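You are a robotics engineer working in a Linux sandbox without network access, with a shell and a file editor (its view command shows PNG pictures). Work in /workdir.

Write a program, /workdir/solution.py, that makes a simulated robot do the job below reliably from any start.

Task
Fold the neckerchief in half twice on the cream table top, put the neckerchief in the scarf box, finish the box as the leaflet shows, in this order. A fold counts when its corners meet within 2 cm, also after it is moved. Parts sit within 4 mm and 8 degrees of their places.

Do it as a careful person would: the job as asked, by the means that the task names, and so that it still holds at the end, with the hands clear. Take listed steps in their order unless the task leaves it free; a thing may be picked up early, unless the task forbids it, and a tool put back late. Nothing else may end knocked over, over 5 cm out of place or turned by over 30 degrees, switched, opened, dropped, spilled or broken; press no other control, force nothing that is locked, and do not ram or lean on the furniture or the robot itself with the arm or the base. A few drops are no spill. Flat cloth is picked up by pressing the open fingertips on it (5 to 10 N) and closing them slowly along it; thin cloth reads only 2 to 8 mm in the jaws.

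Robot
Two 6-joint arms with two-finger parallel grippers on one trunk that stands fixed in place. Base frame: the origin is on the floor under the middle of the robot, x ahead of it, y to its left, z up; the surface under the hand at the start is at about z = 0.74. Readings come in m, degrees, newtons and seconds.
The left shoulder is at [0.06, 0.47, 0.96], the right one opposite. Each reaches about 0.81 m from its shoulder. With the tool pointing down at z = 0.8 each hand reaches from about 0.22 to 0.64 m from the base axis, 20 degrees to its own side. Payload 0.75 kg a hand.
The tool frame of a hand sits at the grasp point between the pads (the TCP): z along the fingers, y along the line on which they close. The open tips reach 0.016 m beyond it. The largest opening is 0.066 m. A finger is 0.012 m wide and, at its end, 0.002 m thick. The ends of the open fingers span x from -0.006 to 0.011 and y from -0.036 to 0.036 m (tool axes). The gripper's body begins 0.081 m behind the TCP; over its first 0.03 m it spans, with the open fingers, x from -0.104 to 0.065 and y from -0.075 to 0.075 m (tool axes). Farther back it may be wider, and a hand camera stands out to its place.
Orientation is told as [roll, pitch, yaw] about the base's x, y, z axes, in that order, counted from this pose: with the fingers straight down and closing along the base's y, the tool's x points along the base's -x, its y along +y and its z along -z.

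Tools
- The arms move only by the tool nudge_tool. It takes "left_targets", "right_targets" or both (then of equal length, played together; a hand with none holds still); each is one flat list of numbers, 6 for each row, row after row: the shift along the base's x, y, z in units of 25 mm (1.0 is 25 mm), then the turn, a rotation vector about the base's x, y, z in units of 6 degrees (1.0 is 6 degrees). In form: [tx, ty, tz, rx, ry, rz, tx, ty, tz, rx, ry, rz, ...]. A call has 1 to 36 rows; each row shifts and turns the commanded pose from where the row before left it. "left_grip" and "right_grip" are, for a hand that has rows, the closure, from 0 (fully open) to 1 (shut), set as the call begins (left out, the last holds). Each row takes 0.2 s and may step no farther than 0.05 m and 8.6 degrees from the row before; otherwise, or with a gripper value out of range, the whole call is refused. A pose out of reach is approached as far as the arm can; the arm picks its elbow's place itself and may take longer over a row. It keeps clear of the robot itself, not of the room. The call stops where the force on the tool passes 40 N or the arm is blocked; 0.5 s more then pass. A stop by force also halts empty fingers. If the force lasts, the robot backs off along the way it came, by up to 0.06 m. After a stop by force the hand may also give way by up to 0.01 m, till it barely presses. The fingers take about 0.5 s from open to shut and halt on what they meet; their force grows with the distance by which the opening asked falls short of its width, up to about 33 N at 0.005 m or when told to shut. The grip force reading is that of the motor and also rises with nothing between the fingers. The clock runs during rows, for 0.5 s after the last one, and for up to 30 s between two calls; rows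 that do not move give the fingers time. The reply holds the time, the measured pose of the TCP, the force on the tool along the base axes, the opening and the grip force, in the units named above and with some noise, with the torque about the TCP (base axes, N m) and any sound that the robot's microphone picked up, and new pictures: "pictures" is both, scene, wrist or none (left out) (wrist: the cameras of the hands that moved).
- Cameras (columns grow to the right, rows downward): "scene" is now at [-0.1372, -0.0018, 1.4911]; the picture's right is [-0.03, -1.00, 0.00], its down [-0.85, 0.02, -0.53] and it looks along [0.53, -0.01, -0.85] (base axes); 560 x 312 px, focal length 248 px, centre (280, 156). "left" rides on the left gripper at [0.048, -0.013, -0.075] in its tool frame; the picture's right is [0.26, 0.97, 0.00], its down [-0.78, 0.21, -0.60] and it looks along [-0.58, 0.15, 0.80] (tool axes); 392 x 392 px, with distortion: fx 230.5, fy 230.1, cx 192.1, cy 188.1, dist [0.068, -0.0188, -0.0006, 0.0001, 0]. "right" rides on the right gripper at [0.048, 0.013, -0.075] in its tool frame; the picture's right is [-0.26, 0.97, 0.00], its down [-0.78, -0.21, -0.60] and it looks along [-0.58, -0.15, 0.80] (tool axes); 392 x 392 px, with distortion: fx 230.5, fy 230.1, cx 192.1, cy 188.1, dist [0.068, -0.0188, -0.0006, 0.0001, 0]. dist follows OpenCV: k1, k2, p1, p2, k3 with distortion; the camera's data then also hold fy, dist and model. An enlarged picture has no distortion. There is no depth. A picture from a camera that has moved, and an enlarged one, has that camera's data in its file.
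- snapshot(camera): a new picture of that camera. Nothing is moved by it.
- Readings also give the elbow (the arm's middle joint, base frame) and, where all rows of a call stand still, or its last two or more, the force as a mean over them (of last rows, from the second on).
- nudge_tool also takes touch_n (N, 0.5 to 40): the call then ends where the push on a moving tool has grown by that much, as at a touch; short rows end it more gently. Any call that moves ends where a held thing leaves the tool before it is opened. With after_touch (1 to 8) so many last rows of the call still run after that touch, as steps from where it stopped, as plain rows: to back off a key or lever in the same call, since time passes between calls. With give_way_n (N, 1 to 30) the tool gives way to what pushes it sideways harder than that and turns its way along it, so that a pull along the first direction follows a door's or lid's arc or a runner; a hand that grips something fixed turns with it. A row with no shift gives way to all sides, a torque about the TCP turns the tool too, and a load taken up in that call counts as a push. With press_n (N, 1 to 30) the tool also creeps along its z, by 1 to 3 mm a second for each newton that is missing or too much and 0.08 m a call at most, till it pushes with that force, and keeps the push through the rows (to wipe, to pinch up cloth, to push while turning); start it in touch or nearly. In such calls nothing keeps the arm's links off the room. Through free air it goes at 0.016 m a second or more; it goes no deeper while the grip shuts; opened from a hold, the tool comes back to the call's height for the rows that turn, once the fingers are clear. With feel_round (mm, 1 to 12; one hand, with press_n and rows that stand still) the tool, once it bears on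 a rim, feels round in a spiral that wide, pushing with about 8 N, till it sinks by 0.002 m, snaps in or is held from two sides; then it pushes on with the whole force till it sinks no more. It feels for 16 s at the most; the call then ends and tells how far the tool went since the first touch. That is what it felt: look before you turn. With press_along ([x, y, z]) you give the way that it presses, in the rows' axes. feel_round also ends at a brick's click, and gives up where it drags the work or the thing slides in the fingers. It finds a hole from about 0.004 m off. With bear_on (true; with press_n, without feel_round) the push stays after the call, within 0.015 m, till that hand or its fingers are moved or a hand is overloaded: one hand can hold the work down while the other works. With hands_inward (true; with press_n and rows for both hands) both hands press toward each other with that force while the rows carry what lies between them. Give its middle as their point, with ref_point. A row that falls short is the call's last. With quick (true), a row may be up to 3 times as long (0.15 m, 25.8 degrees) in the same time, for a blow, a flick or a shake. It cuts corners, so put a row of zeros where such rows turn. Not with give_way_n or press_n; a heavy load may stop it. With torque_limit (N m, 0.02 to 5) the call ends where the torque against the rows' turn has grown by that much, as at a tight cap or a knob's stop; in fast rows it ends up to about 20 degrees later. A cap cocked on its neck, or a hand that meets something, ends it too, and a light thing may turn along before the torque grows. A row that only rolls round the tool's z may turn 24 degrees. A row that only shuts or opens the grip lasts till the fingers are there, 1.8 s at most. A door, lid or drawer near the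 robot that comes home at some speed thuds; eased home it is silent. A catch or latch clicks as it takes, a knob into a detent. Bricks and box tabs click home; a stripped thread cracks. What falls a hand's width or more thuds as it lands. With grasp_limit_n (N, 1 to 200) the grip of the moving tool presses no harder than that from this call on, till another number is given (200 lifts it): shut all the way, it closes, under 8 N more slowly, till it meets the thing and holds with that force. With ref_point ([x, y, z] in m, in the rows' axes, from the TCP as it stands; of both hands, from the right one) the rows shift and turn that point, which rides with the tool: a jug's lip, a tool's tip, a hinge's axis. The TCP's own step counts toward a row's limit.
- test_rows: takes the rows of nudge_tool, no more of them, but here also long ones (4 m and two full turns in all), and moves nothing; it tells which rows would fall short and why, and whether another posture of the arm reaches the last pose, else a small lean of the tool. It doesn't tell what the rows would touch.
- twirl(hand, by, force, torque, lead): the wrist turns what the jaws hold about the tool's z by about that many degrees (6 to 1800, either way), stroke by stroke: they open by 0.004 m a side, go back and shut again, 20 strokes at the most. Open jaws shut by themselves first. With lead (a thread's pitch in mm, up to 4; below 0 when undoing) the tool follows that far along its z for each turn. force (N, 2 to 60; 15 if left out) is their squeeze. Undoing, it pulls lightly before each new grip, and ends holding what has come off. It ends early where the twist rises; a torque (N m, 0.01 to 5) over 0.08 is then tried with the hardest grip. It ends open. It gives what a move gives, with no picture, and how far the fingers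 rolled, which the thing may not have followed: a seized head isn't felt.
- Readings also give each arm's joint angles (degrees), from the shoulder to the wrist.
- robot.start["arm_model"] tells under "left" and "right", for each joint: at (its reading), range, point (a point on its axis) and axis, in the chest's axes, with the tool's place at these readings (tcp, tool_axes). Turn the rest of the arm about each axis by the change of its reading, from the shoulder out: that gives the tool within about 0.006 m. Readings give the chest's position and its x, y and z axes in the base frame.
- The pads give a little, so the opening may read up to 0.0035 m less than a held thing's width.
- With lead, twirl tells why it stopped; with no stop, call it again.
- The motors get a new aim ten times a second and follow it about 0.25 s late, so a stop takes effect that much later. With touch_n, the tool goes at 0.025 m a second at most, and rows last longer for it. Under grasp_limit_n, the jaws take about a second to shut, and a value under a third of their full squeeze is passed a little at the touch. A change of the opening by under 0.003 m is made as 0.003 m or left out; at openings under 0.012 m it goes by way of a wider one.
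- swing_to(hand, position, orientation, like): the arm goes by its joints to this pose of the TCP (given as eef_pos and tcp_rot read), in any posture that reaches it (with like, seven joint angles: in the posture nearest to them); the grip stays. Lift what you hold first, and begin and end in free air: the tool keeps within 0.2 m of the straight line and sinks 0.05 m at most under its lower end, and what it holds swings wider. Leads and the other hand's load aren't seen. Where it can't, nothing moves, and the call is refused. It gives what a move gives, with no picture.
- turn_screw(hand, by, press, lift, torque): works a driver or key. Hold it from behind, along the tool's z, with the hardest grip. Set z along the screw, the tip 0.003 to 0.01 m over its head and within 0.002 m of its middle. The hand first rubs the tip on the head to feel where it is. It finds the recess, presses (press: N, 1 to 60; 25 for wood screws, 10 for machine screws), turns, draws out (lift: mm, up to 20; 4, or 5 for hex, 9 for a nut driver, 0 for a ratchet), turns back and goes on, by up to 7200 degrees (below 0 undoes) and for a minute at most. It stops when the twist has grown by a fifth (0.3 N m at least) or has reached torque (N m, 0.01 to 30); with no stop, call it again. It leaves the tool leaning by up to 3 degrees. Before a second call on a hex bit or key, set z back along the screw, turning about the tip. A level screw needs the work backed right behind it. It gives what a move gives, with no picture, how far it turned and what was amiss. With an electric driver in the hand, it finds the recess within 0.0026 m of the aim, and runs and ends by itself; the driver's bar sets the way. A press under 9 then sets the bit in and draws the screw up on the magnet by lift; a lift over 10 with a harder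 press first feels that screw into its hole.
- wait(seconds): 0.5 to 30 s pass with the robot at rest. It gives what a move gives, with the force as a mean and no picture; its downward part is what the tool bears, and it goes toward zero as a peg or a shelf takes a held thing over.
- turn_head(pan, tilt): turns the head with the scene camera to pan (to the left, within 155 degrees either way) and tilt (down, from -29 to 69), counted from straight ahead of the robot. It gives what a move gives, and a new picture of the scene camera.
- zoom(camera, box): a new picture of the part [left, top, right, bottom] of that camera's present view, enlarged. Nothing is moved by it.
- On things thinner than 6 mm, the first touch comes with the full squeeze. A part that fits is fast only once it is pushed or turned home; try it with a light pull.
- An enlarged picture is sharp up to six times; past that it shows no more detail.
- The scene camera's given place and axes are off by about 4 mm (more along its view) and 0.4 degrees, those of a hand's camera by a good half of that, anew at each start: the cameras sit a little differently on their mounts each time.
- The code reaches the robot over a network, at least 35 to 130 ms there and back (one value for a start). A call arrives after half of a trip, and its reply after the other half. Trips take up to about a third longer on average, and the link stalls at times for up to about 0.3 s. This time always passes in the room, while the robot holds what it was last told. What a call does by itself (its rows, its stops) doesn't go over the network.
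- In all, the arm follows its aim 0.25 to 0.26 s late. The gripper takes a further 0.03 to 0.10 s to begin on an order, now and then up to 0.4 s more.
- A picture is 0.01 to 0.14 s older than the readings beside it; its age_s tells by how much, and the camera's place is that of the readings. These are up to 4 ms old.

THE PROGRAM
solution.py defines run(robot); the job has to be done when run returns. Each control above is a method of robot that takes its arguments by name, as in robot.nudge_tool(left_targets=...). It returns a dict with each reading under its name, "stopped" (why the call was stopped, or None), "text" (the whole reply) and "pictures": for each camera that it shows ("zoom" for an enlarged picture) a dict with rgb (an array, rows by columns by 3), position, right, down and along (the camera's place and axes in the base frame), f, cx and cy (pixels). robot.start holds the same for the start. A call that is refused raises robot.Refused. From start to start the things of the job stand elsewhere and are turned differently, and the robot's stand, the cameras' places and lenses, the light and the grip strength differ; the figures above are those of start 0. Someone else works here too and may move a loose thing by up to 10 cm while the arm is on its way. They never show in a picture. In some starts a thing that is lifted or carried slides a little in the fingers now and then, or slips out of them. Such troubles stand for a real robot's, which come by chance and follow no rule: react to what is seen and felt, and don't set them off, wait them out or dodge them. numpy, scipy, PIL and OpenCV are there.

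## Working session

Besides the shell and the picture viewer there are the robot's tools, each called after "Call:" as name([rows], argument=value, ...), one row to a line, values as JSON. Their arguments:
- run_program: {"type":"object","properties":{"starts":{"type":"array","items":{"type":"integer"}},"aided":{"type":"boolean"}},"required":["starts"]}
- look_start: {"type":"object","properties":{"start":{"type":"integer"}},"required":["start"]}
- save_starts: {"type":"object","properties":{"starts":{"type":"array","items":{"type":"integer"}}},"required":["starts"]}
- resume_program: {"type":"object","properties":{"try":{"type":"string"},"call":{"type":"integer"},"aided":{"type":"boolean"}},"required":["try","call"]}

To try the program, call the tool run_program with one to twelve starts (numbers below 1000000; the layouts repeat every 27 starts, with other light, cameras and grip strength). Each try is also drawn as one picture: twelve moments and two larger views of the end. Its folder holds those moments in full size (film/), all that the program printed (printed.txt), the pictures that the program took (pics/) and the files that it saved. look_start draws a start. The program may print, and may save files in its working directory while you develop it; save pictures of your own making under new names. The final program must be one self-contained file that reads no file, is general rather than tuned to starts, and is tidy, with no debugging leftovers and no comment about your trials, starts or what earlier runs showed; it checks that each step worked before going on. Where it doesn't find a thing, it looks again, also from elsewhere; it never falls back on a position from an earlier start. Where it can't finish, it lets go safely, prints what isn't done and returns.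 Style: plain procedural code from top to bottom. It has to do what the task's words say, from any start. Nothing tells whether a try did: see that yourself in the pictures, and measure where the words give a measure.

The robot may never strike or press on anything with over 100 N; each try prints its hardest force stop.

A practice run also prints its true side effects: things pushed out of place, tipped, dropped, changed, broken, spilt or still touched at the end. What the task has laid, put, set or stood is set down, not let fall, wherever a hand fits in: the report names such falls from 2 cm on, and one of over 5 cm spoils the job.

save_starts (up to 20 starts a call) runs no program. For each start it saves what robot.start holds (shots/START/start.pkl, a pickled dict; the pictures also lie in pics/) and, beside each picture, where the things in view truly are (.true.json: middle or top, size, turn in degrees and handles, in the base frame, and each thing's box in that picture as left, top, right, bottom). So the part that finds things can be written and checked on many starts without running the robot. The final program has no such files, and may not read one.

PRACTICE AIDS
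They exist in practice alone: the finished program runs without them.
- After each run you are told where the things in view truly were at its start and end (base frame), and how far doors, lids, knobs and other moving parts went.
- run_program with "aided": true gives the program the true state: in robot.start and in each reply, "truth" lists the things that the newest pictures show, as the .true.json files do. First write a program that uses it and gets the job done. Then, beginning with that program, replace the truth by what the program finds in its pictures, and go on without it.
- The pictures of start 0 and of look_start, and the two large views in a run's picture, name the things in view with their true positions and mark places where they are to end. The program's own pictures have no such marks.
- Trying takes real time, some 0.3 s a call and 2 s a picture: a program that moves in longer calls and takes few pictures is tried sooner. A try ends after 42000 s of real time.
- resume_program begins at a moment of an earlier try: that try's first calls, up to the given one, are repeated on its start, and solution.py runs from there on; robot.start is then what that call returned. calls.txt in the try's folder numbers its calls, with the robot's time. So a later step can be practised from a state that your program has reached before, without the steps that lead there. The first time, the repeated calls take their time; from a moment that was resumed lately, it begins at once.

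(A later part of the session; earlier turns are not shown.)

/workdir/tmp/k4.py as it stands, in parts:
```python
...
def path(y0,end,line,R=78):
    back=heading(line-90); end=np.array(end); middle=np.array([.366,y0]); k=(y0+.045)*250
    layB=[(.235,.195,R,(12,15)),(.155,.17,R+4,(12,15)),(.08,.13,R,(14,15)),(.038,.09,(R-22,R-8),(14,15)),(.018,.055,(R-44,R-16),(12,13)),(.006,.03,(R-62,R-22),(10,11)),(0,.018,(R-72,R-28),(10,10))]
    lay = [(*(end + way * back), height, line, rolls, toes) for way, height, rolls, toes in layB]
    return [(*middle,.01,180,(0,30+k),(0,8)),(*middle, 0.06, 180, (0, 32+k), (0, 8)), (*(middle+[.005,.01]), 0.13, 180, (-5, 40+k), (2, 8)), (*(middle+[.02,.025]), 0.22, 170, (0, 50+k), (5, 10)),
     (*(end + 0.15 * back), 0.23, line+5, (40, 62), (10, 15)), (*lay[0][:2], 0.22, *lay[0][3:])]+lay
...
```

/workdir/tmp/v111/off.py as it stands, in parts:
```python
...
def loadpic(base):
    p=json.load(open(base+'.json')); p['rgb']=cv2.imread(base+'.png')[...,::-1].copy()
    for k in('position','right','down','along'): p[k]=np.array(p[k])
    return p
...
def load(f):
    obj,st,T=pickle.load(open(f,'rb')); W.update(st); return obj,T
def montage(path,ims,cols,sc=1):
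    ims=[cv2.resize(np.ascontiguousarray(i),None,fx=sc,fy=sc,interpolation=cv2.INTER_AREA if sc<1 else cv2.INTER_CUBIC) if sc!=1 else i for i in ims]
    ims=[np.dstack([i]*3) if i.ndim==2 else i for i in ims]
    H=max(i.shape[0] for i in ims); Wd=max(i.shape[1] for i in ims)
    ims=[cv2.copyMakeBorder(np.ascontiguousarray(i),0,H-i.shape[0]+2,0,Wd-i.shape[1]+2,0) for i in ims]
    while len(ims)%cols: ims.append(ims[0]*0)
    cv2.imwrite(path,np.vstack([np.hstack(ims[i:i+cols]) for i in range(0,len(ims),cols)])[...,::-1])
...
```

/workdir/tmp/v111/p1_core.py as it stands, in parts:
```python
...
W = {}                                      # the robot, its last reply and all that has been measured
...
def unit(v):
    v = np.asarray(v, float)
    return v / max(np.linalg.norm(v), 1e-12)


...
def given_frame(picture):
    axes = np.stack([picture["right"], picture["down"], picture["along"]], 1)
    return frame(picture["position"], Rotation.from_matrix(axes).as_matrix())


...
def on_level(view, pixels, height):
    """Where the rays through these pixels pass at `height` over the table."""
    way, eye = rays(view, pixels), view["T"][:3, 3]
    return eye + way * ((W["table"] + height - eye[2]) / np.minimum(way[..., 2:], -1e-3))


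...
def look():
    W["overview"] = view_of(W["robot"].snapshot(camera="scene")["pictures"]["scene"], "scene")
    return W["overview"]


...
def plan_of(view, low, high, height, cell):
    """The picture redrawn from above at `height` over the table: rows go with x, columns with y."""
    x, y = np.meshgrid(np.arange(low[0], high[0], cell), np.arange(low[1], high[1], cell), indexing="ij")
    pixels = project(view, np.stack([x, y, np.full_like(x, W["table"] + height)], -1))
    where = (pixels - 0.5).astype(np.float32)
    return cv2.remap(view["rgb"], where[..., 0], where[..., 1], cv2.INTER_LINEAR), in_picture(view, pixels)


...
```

```bash
cd /workdir; grep -n "PLATE" dev/p*.py; sed -n 120,217p dev/p2_calib.py; ls runs/111_start2 | head -50; ls runs/111_start2/film
```

```text
dev/p4_gifts.py:5:PLATE = [-0.325, 0.0, 0.0, 0.5, 1.0, 0.11]  # blocks: x, y, yaw, half length, half width, height
dev/p4_gifts.py:25:    blocks = [[PLATE]] + [carton_blocks(name) for name in SHAPES if name not in skipped]
dev/p7_cloth.py:18:    out, blocks = outward(hand, xy), np.vstack([[PLATE], carton_blocks("box"), carton_blocks("lid")])
    poses = []
    for yaw, lean in ((-100, 15), (-70, -15), (-35, 15), (0, -10), (20, 20), (45, -20), (75, 25), (100, -10)):
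        for distance, less in ((0.36, 0), (0.32, 0), (0.36, 10), (0.32, 10), (0.36, -10), (0.3, 20), (0.3, -20)):
            T = aimed_pose(hand, target, yaw * SIDE[hand], lean - less, distance)
            x, y, z = T[:3, 3]
            if 0.16 < x < 0.55 and y * SIDE[hand] > 0.1 and z > W["table"] + 0.16 and reaches(hand, T):
                poses.append(T)
                break
    return poses


def adjust(views):
    """Fits the joint offsets, the cameras' mounts, the table's height and both cartons' places to the views."""
    arm = [0.015, 0.01, 0.015, 0.04, 0.04, 0.06] + [0.004] * 3 + [0.002] * 3 + [0.002, 0.002, 1e-6] + [0.005] * 3
    spread = np.r_[arm * 2, [0.007] * 3 + [0.005] * 3, [0.02, 0.02, 3.0] * 2, 0.005]
    start = np.r_[np.zeros(42), W["box"], W["lid"], W["table"]]

    def unpack(z):
        x = start + z * spread
        errors = {"scene": {"mount": nudged(np.eye(4), x[36:42])}}
        for hand, part in zip(HANDS, (x[:18], x[18:36])):
            errors[hand] = {"offsets": part[:6], "mount": nudged(np.eye(4), part[6:12]),
                            "base": nudged(frame(shoulder(hand)), part[12:]) @ frame(-shoulder(hand))}
        return errors, {"box": x[42:45], "lid": x[45:48]}, x[48]

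    def misses(z):
        errors, places, table = unpack(z)
        corners = {name: carton_corners(name, place, table) for name, place in places.items()}
        return np.concatenate([edge_misses(view, corners[name], edges, camera_frame(view, errors[view["camera"]]))
                               for view, name, edges in views] + [0.6 * z])

    z = np.zeros(len(start))
    for reach in (4, 3, None):
        z = least_squares(misses, z, loss="soft_l1", f_scale=0.5, max_nfev=15).x
        errors, places, table = unpack(z)
        if reach:
            views = [(view, name, outline_edges(view, carton_corners(name, places[name], table), reach,
                                                camera_frame(view, errors[view["camera"]])))
                     for view, name in {(id(view), name): (view, name) for view, _, _ in views for name in places}.values()]
    for camera, found in errors.items():
        W[camera].update(found)
    W.update(places, table=table)
    return float(np.median(abs(misses(z)))), sum(len(edges) for _, _, edges in views)


def lay_out():
    """Notes where the table begins, and the y on which the cloth is spread: between box and lid, ahead of the robot."""
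    W["middle"] = W["box"][1] + 0.385
    free = carton_corners("box", W["box"])[:, 1].max() + 0.23, carton_corners("lid", W["lid"])[:, 1].min() - 0.23
    W["cloth middle"] = float(np.clip(0.0, *free) if free[0] < free[1] else np.mean(free))
    W["fold line"] = float(max(np.clip(free[1], -0.075, -0.045), free[0] - 0.025))
    W["cloth high"] = 0.05
    view = look()
    red, blue, light = colour(view, plan_of(view, (0.2, W["middle"] - 0.2), (0.3, W["middle"] + 0.3), 0.0, 0.004)[0])
    cream = ((np.hypot(red, blue) < 0.12) & (light > -0.4)).mean(1) > 0.3
    W["near"] = 0.2 + 0.004 * int(np.flatnonzero(np.r_[True, ~cream[:-5]]).max())


def calibrate():
    """Looks at the box and the lid with all three cameras, and from that finds how the readings are off."""
    target = {"left": "lid", "right": "box"}
    for attempt in range(4):
        park(*HANDS)
        head = W["robot"].turn_head(pan=(0, 0, 6, -6)[attempt], tilt=(44, 48, 50, 50)[attempt])
        learn_tint(view_of(head["pictures"]["scene"], "scene"))
        views = []
        for name in SHAPES:
            place, view = locate_carton(name)
            if place is not None:
                W[name] = place
                views.append((view, name, outline_edges(view, carton_corners(name, place), 6)))
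        if len(views) < 2:
            continue
        tours = {hand: survey_poses(hand, above(W[target[hand]], 0.02)) for hand in HANDS}
        seen = {hand: 0 for hand in HANDS}
        for k in range(max(map(len, tours.values()))):
            goals = {hand: tour[k] for hand, tour in tours.items() if k < len(tour)}
            swing(goals, rest=3, pictures="wrist", grips={hand: JAWS for hand in goals})
            for hand in goals:
                view, name = hand_view(hand), target[hand]
                if k == 0:
                    learn_tint(view)
                edges = match_outline(view, carton_corners(name, W[name]))
                if edges is not None:
                    views.append((view, name, edges))
                    seen[hand] += 1
        park(*HANDS)
        again = {name: locate_carton(name)[0] for name in SHAPES}
        if any(place is None or dist(place[:2], W[name][:2]) > 0.002 for name, place in again.items()):
            continue
        if min(seen.values()) < 5:
            continue
        miss, count = adjust(views)
        note("calibrated", seen, miss, count)
        if miss < 0.4 and count > 500:
            lay_out()
            return
    raise Trouble("the box and the lid were not seen clearly")
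130_state.pkl
130_tip.pkl
131_close_right.pkl
146_trail.pkl
147_tip.pkl
148_close_left.pkl
163_trail.pkl
166_tip.pkl
167_close_left.pkl
198_laid.pkl
208_state.pkl
209_close_left.pkl
209_close_right.pkl
242_state.pkl
243_close_right.pkl
253_step.pkl
255_drawn.pkl
259_close_left.pkl
276_laidB.pkl
282_laidB.pkl
288_laidB.pkl
294_laidB.pkl
308_state.pkl
308_tip.pkl
309_close_left.pkl
323_trail.pkl
324_tip.pkl
325_close_right.pkl
347_trail.pkl
350_tip.pkl
351_close_left.pkl
375_laid.pkl
385_state.pkl
386_close_left.pkl
386_close_right.pkl
412_state.pkl
413_close_right.pkl
423_step.pkl
433_step.pkl
435_drawn.pkl
439_close_left.pkl
457_laidB.pkl
463_laidB.pkl
469_laidB.pkl
475_laidB.pkl
487_state.pkl
487_tip.pkl
488_close_left.pkl
502_trail.pkl
503_tip.pkl
00_0s.png
01_132s.png
02_359s.png
03_484s.png
04_615s.png
05_703s.png
06_800s.png
07_842s.png
08_967s.png
09_1034s.png
10_1054s.png
11_1060s.png
```

```bash
cd /workdir; ls runs/111_start2/ | grep -v pkl; ls runs/111_start2/mark*; ls runs/105_start21/mark*; python3 - <<'E'
import cv2
for f in ['runs/111_start2/film/03_484s.png']:
    print(cv2.imread(f).shape)
E
ls runs/111_start2/pics | head -80 | tr '\n' ' '
```

```text
calls.txt
film
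film.png
log.txt
pics
printed.txt
solution.py
runs/111_start2/mark_128_look.pkl
runs/111_start2/mark_159_PC.pkl
runs/111_start2/mark_206_look.pkl
runs/111_start2/mark_230_hangA.pkl
runs/111_start2/mark_240_look.pkl
runs/111_start2/mark_269_heldB.pkl
runs/111_start2/mark_273_hangB.pkl
runs/111_start2/mark_275_laidB.pkl
runs/111_start2/mark_279_hangB.pkl
runs/111_start2/mark_281_laidB.pkl
runs/111_start2/mark_285_hangB.pkl
runs/111_start2/mark_287_laidB.pkl
runs/111_start2/mark_291_hangB.pkl
runs/111_start2/mark_293_laidB.pkl
runs/111_start2/mark_306_look.pkl
runs/111_start2/mark_343_PC.pkl
runs/111_start2/mark_383_look.pkl
runs/111_start2/mark_400_hangA.pkl
runs/111_start2/mark_410_look.pkl
runs/111_start2/mark_450_heldB.pkl
runs/111_start2/mark_454_hangB.pkl
runs/111_start2/mark_456_laidB.pkl
runs/111_start2/mark_460_hangB.pkl
runs/111_start2/mark_462_laidB.pkl
runs/111_start2/mark_466_hangB.pkl
runs/111_start2/mark_468_laidB.pkl
runs/111_start2/mark_472_hangB.pkl
runs/111_start2/mark_474_laidB.pkl
runs/111_start2/mark_485_look.pkl
runs/111_start2/mark_515_PC.pkl
runs/111_start2/mark_555_look.pkl
runs/111_start2/mark_596_look.pkl
runs/105_start21/mark_174_look.pkl
runs/105_start21/mark_206_PC.pkl
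runs/105_start21/mark_236_hang1.pkl
runs/105_start21/mark_246_look.pkl
runs/105_start21/mark_277_hangA.pkl
runs/105_start21/mark_289_look.pkl
runs/105_start21/mark_347_heldB.pkl
runs/105_start21/mark_350_hangB.pkl
runs/105_start21/mark_352_laidB.pkl
runs/105_start21/mark_364_look.pkl
(400, 640, 3)
000_left.json 000_left.png 000_right.json 000_right.png 000_scene.json 000_scene.png 002_scene.json 002_scene.png 003_scene.json 003_scene.png 004_zoom.json 004_zoom.png 005_scene.json 005_scene.png 006_zoom.json 006_zoom.png 007_left.json 007_left.png 007_right.json 007_right.png 008_left.json 008_left.png 008_right.json 008_right.png 010_left.json 010_left.png 010_right.json 010_right.png 011_left.json 011_left.png 011_right.json 011_right.png 013_left.json 013_left.png 013_right.json 013_right.png 014_left.json 014_left.png 014_right.json 014_right.png 016_left.json 016_left.png 016_right.json 016_right.png 017_left.json 017_left.png 017_right.json 017_right.png 020_scene.json 020_scene.png 021_zoom.json 021_zoom.png 022_scene.json 022_scene.png 023_zoom.json 023_zoom.png 024_scene.json 024_scene.png 025_scene.json 025_scene.png 026_zoom.json 026_zoom.png 027_zoom.json 027_zoom.png 028_zoom.json 028_zoom.png 031_left.json 031_left.png 055_scene.json 055_scene.png 056_zoom.json 056_zoom.png 057_zoom.json 057_zoom.png 058_zoom.json 058_zoom.png 061_left.json 061_left.png 084_scene.json 084_scene.png 
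```

View /workdir/runs/111_start2/film/02_359s.png

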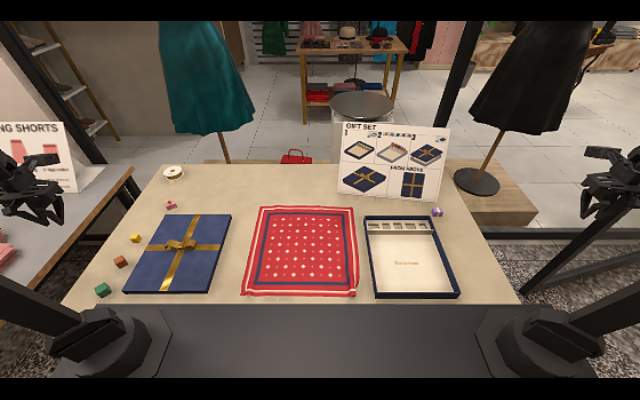

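```bash
cd /workdir; python3 - <<'E'
import cv2
im=cv2.imread('runs/111_start2/film.png'); print(im.shape)
h=im.shape[0]
cv2.imwrite('tmp/a.png',im[int(h*.58):])
E
```

```text
(1000, 1280, 3)
```

View /workdir/tmp/a.png

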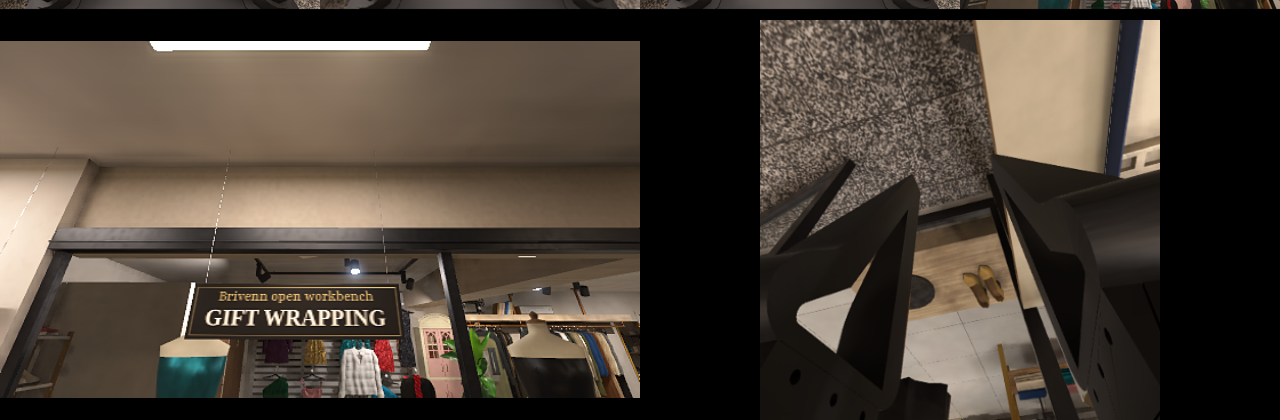

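```bash
cd /workdir; cat > tmp/gp.py <<'E'
import sys; sys.path.insert(0,'/workdir/dev')
from off import *
out=[]
for f in glob.glob('/workdir/runs/111_start*/pics/*_left.json')+glob.glob('/workdir/runs/111_start*/pics/*_right.json'):
    p=json.load(open(f)); pos=np.array(p['position']); al=np.array(p['along'])
    t=np.array([.19,pos[1]+al[1]*.2,.76]); d=t-pos
    c=unit(d)@al
    if c>.8 and np.linalg.norm(d)<.45: out.append((c,f,pos,al))
out.sort(key=lambda o:-o[0])
for o in out[:8]: print('%.2f'%o[0],o[1][14:],o[2],o[3])
montage('/workdir/tmp/a.png',[loadpic(o[1][:-5])['rgb'] for o in out[:6]],3)
E
python3 tmp/gp.py
```

```text
0.95 111_start20/pics/394_right.json [0.281 0.17  0.903] [-0.257 -0.033 -0.966]
0.93 111_start23/pics/017_left.json [0.413 0.34  1.108] [-0.238  0.404 -0.883]
0.93 111_start6/pics/017_left.json [0.419 0.302 1.109] [-0.243  0.395 -0.886]
0.93 111_start18/pics/017_right.json [ 0.419 -0.333  1.109] [-0.233 -0.398 -0.887]
0.93 111_start1/pics/017_left.json [0.422 0.359 1.11 ] [-0.239  0.405 -0.882]
0.93 111_start23/pics/017_right.json [ 0.422 -0.33   1.11 ] [-0.237 -0.4   -0.886]
0.93 111_start5/pics/017_right.json [ 0.425 -0.379  1.108] [-0.242 -0.404 -0.882]
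0.93 111_start5/pics/017_left.json [0.425 0.25  1.113] [-0.236  0.397 -0.887]
```

View /workdir/tmp/a.png

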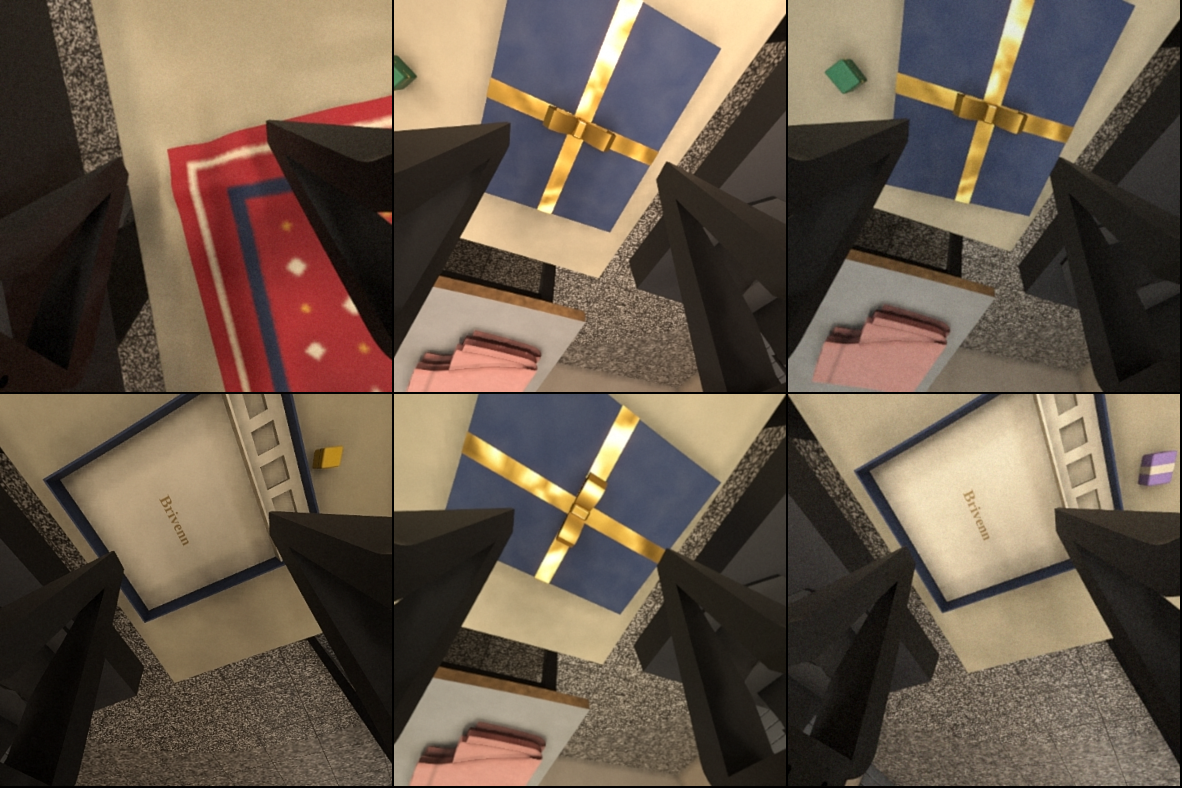

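```bash
cd /workdir; cat > tmp/gp2.py <<'E'
import sys; sys.path.insert(0,'/workdir/dev')
from off import *
def show(run,pic,pix):
    st,n=pickle.load(open(sorted(glob.glob(f'/workdir/runs/{run}/mark_*look.pkl'))[0],'rb')); W.update(st)
    p=loadpic(f'/workdir/runs/{run}/pics/{pic}')
    v={"rgb":p['rgb'],"dist":p.get('dist'),"f":np.array([p['f'],p.get('fy',p['f'])]),"centre":np.array([p['cx'],p['cy']]),"T":given_frame(p)}
    print(run,pic,'near',W['near'],'eye',v['T'][:3,3])
    for q in pix: print(q,[on_level(v,np.array(q,float),h)[0].round(3) for h in (.1,.05,0,-.05,-.1,-.2)])
show('111_start20','394_right',[(110,100),(66,100),(95,20),(52,20),(140,300),(116,330)])
show('111_start18','017_right',[(30,527-394),(10,527-394),(100,620-394),(78,620-394)])
E
python3 tmp/gp2.py; grep -h "" runs/111_start*/log.txt | grep -c NODES; python3 - <<'E'
import pickle,glob
for d in sorted(glob.glob('/workdir/runs/111_start*')):
    st,n=pickle.load(open(sorted(glob.glob(d+'/mark_*look.pkl'))[0],'rb')); print(d[-7:],round(st['near'],3),round(st['cloth middle'],3),round(st['fold line'],3),st['box'].round(3),st['lid'].round(3))
E
```

```text
111_start20 394_right near 0.224 eye [0.281 0.17  0.903]
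(110, 100) [np.float64(0.249), np.float64(0.223), np.float64(0.197), np.float64(0.171), np.float64(0.145), np.float64(0.093)]
(66, 100) [np.float64(0.235), np.float64(0.198), np.float64(0.161), np.float64(0.124), np.float64(0.088), np.float64(0.014)]
(95, 20) [np.float64(0.252), np.float64(0.229), np.float64(0.206), np.float64(0.182), np.float64(0.159), np.float64(0.113)]
(52, 20) [np.float64(0.239), np.float64(0.206), np.float64(0.172), np.float64(0.139), np.float64(0.106), np.float64(0.039)]
(140, 300) [np.float64(0.238), np.float64(0.203), np.float64(0.169), np.float64(0.134), np.float64(0.1), np.float64(0.031)]
(116, 330) [np.float64(0.227), np.float64(0.183), np.float64(0.139), np.float64(0.096), np.float64(0.052), np.float64(-0.035)]
111_start18 017_right near 0.21600000000000003 eye [ 0.419 -0.333  1.109]
(30, 133) [np.float64(0.206), np.float64(0.166), np.float64(0.126), np.float64(0.087), np.float64(0.047), np.float64(-0.032)]
(10, 133) [np.float64(0.184), np.float64(0.141), np.float64(0.097), np.float64(0.054), np.float64(0.01), np.float64(-0.077)]
(100, 226) [np.float64(0.199), np.float64(0.159), np.float64(0.118), np.float64(0.077), np.float64(0.036), np.float64(-0.046)]
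(78, 226) [np.float64(0.17), np.float64(0.124), np.float64(0.078), np.float64(0.031), np.float64(-0.015), np.float64(-0.107)]
103
_start0 0.216 0.0 -0.045 [ 0.388 -0.382  0.011] [ 0.407  0.462 -4.474]
_start1 0.216 0.0 -0.045 [ 0.388 -0.384  0.159] [ 0.375  0.412 -4.699]
start11 0.224 0.019 -0.006 [ 0.393 -0.335 -0.163] [0.4   0.453 3.446]
start18 0.216 -0.005 -0.045 [ 0.385 -0.389 -0.15 ] [ 0.43   0.389 87.529]
_start2 0.22 0.064 0.039 [ 0.388 -0.291 -0.322] [0.412 0.482 0.024]
start20 0.224 0.068 0.043 [ 0.394 -0.286 -0.171] [  0.426   0.564 -75.395]
start22 0.22 -0.055 -0.059 [ 0.39  -0.388 -0.122] [ 0.412  0.32  86.889]
start23 0.216 0.0 -0.045 [ 0.384 -0.387 -0.262] [  0.374   0.405 -88.341]
_start5 0.216 -0.089 -0.075 [ 0.389 -0.433  0.131] [  0.386   0.311 -78.896]
_start6 0.216 -0.051 -0.051 [ 0.383 -0.484  0.911] [  0.362   0.356 -81.152]
_start8 0.22 0.0 -0.045 [ 0.387 -0.384 -0.2  ] [ 0.419  0.438 61.606]
_start9 0.22 0.0 -0.045 [ 0.388 -0.388 -0.06 ] [ 0.426  0.373 -0.896]
```

```bash
cd /workdir; cat > tmp/gp3.py <<'E'
import sys; sys.path.insert(0,'/workdir/dev')
from off import *
out=[]
for f in glob.glob('/workdir/runs/111_start*/*_close_*.pkl'):
    (v,_,xy),T=load(f); pos=v['T'][:3,3]; al=v['T'][:3,2]
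    t=np.array([.19,pos[1]+al[1]*.2,.76]); c=unit(t-pos)@al
    if c>.6 and pos[0]<.36: out.append((c,f,v,dict(W)))
out.sort(key=lambda o:-o[0]); ims=[]
for c,f,v,st in out[:6]:
    W.update(st); y=v['T'][1,3]
    im=plan_of(v,(.1,y-.15),(.3,y+.15),0,.001)[0][::-1,::-1].copy()
    for x in (.15,.175,.2,.225): cv2.line(im,(0,int(199-(x-.1)*1000)),(12,int(199-(x-.1)*1000)),(0,255,0),1)
    ims.append(im); print(f[14:],v['T'][:3,3],W['near'])
montage('/workdir/tmp/a.png',ims,3,1.3)
E
python3 tmp/gp3.py
```

```text
111_start20/359_close_right.pkl [0.272 0.175 0.911] 0.224
111_start18/254_close_left.pkl [ 0.318 -0.171  0.935] 0.21600000000000003
111_start5/328_close_left.pkl [ 0.321 -0.049  0.9  ] 0.21600000000000003
111_start0/321_close_left.pkl [0.2   0.067 0.91 ] 0.21600000000000003
111_start0/313_close_left.pkl [0.2   0.069 0.91 ] 0.21600000000000003
111_start0/305_close_left.pkl [0.203 0.068 0.91 ] 0.21600000000000003
```

View /workdir/tmp/a.png

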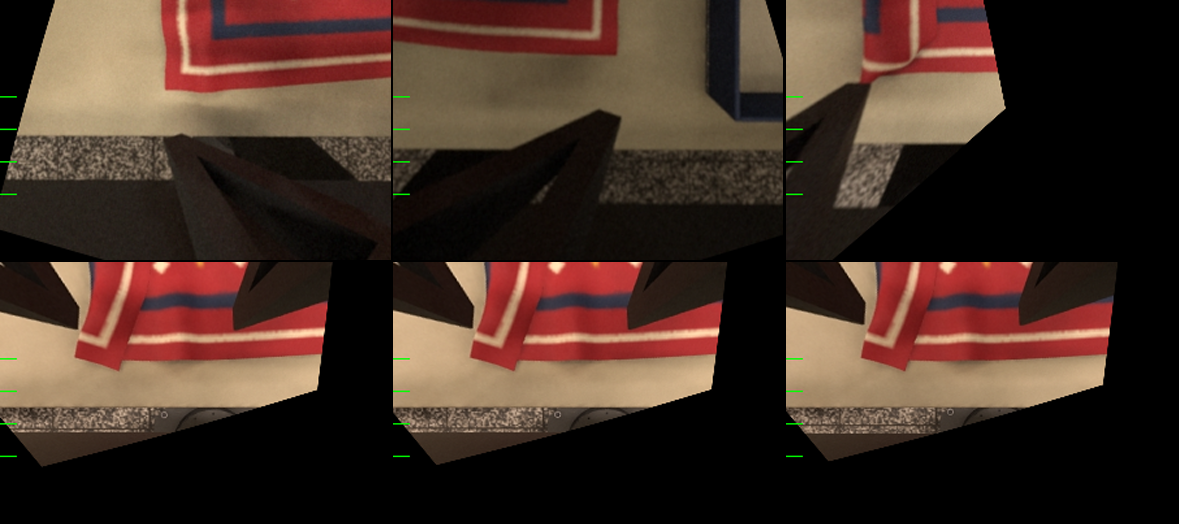

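```bash
cd /workdir; grep -h "hangA \[" runs/111_start*/log.txt | cut -c1-130 | head -20; echo; grep -h "hangB \[" runs/111_start*/log.txt | cut -c1-130 | awk 'NR%4==1' | head -12
```

```text
895 #470 hangA [ 0.607 -0.244  0.747  0.596  0.143  0.745  0.598  0.146  0.765  0.624 -0.238  0.771] 0.14
324 #172 hangA [ 0.593  0.136  0.742  0.609 -0.245  0.749  0.611 -0.24   0.766  0.604  0.147  0.789] 0.12
1034 #508 hangA [ 0.601  0.148  0.747  0.608  0.146  0.766  0.619 -0.239  0.764  0.613 -0.238  0.746] 0.14
411 #244 hangA [ 0.614  0.198  0.765  0.611  0.181  0.749  0.606 -0.194  0.748  0.604 -0.188  0.768] 0.11
398 #230 hangA [ 0.608  0.248  0.764  0.602  0.242  0.749  0.607 -0.144  0.745  0.615 -0.14   0.767] 0.1
703 #400 hangA [ 0.603  0.251  0.768  0.607  0.241  0.75   0.597 -0.145  0.743  0.62  -0.138  0.766] 0.13
914 #497 hangA [ 0.615  0.24   0.771  0.597  0.238  0.754  0.608 -0.146  0.748  0.633 -0.136  0.773] 0.14
429 #239 hangA [ 0.588  0.151  0.754  0.606  0.148  0.772  0.608 -0.24   0.764  0.6   -0.234  0.751] 0.14
948 #462 hangA [ 0.608 -0.244  0.745  0.603  0.142  0.75   0.604  0.151  0.767  0.625 -0.226  0.777] 0.13
423 #237 hangA [ 0.605  0.157  0.75   0.607 -0.229  0.748  0.603 -0.241  0.764  0.632  0.142  0.775] 0.12

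1016 #564 hangB [0.627 0.031 0.77  0.633 0.051 0.775 0.63  0.058 0.778 0.577 0.038 0.765] 0.08
487 #294 hangB [0.627 0.076 0.802 0.622 0.087 0.793 0.599 0.064 0.777 0.589 0.073 0.778] 0.08
468 #273 hangB [0.594 0.146 0.78  0.592 0.146 0.779 0.566 0.126 0.766 0.546 0.138 0.757] 0.07
784 #454 hangB [0.596 0.168 0.784 0.604 0.162 0.785 0.593 0.138 0.77  0.546 0.135 0.763] 0.09
995 #550 hangB [0.624 0.179 0.804 0.598 0.153 0.787 0.59  0.136 0.769 0.557 0.122 0.78 ] 0.09
498 #282 hangB [0.621 0.04  0.774 0.633 0.043 0.795 0.616 0.016 0.774 0.623 0.025 0.78 ] 0.07
1029 #515 hangB [0.617 0.029 0.772 0.64  0.05  0.791 0.655 0.047 0.802 0.597 0.04  0.784] 0.08
506 #289 hangB [0.672 0.083 0.795 0.638 0.048 0.779 0.639 0.045 0.775 0.667 0.091 0.809] 0.08
```

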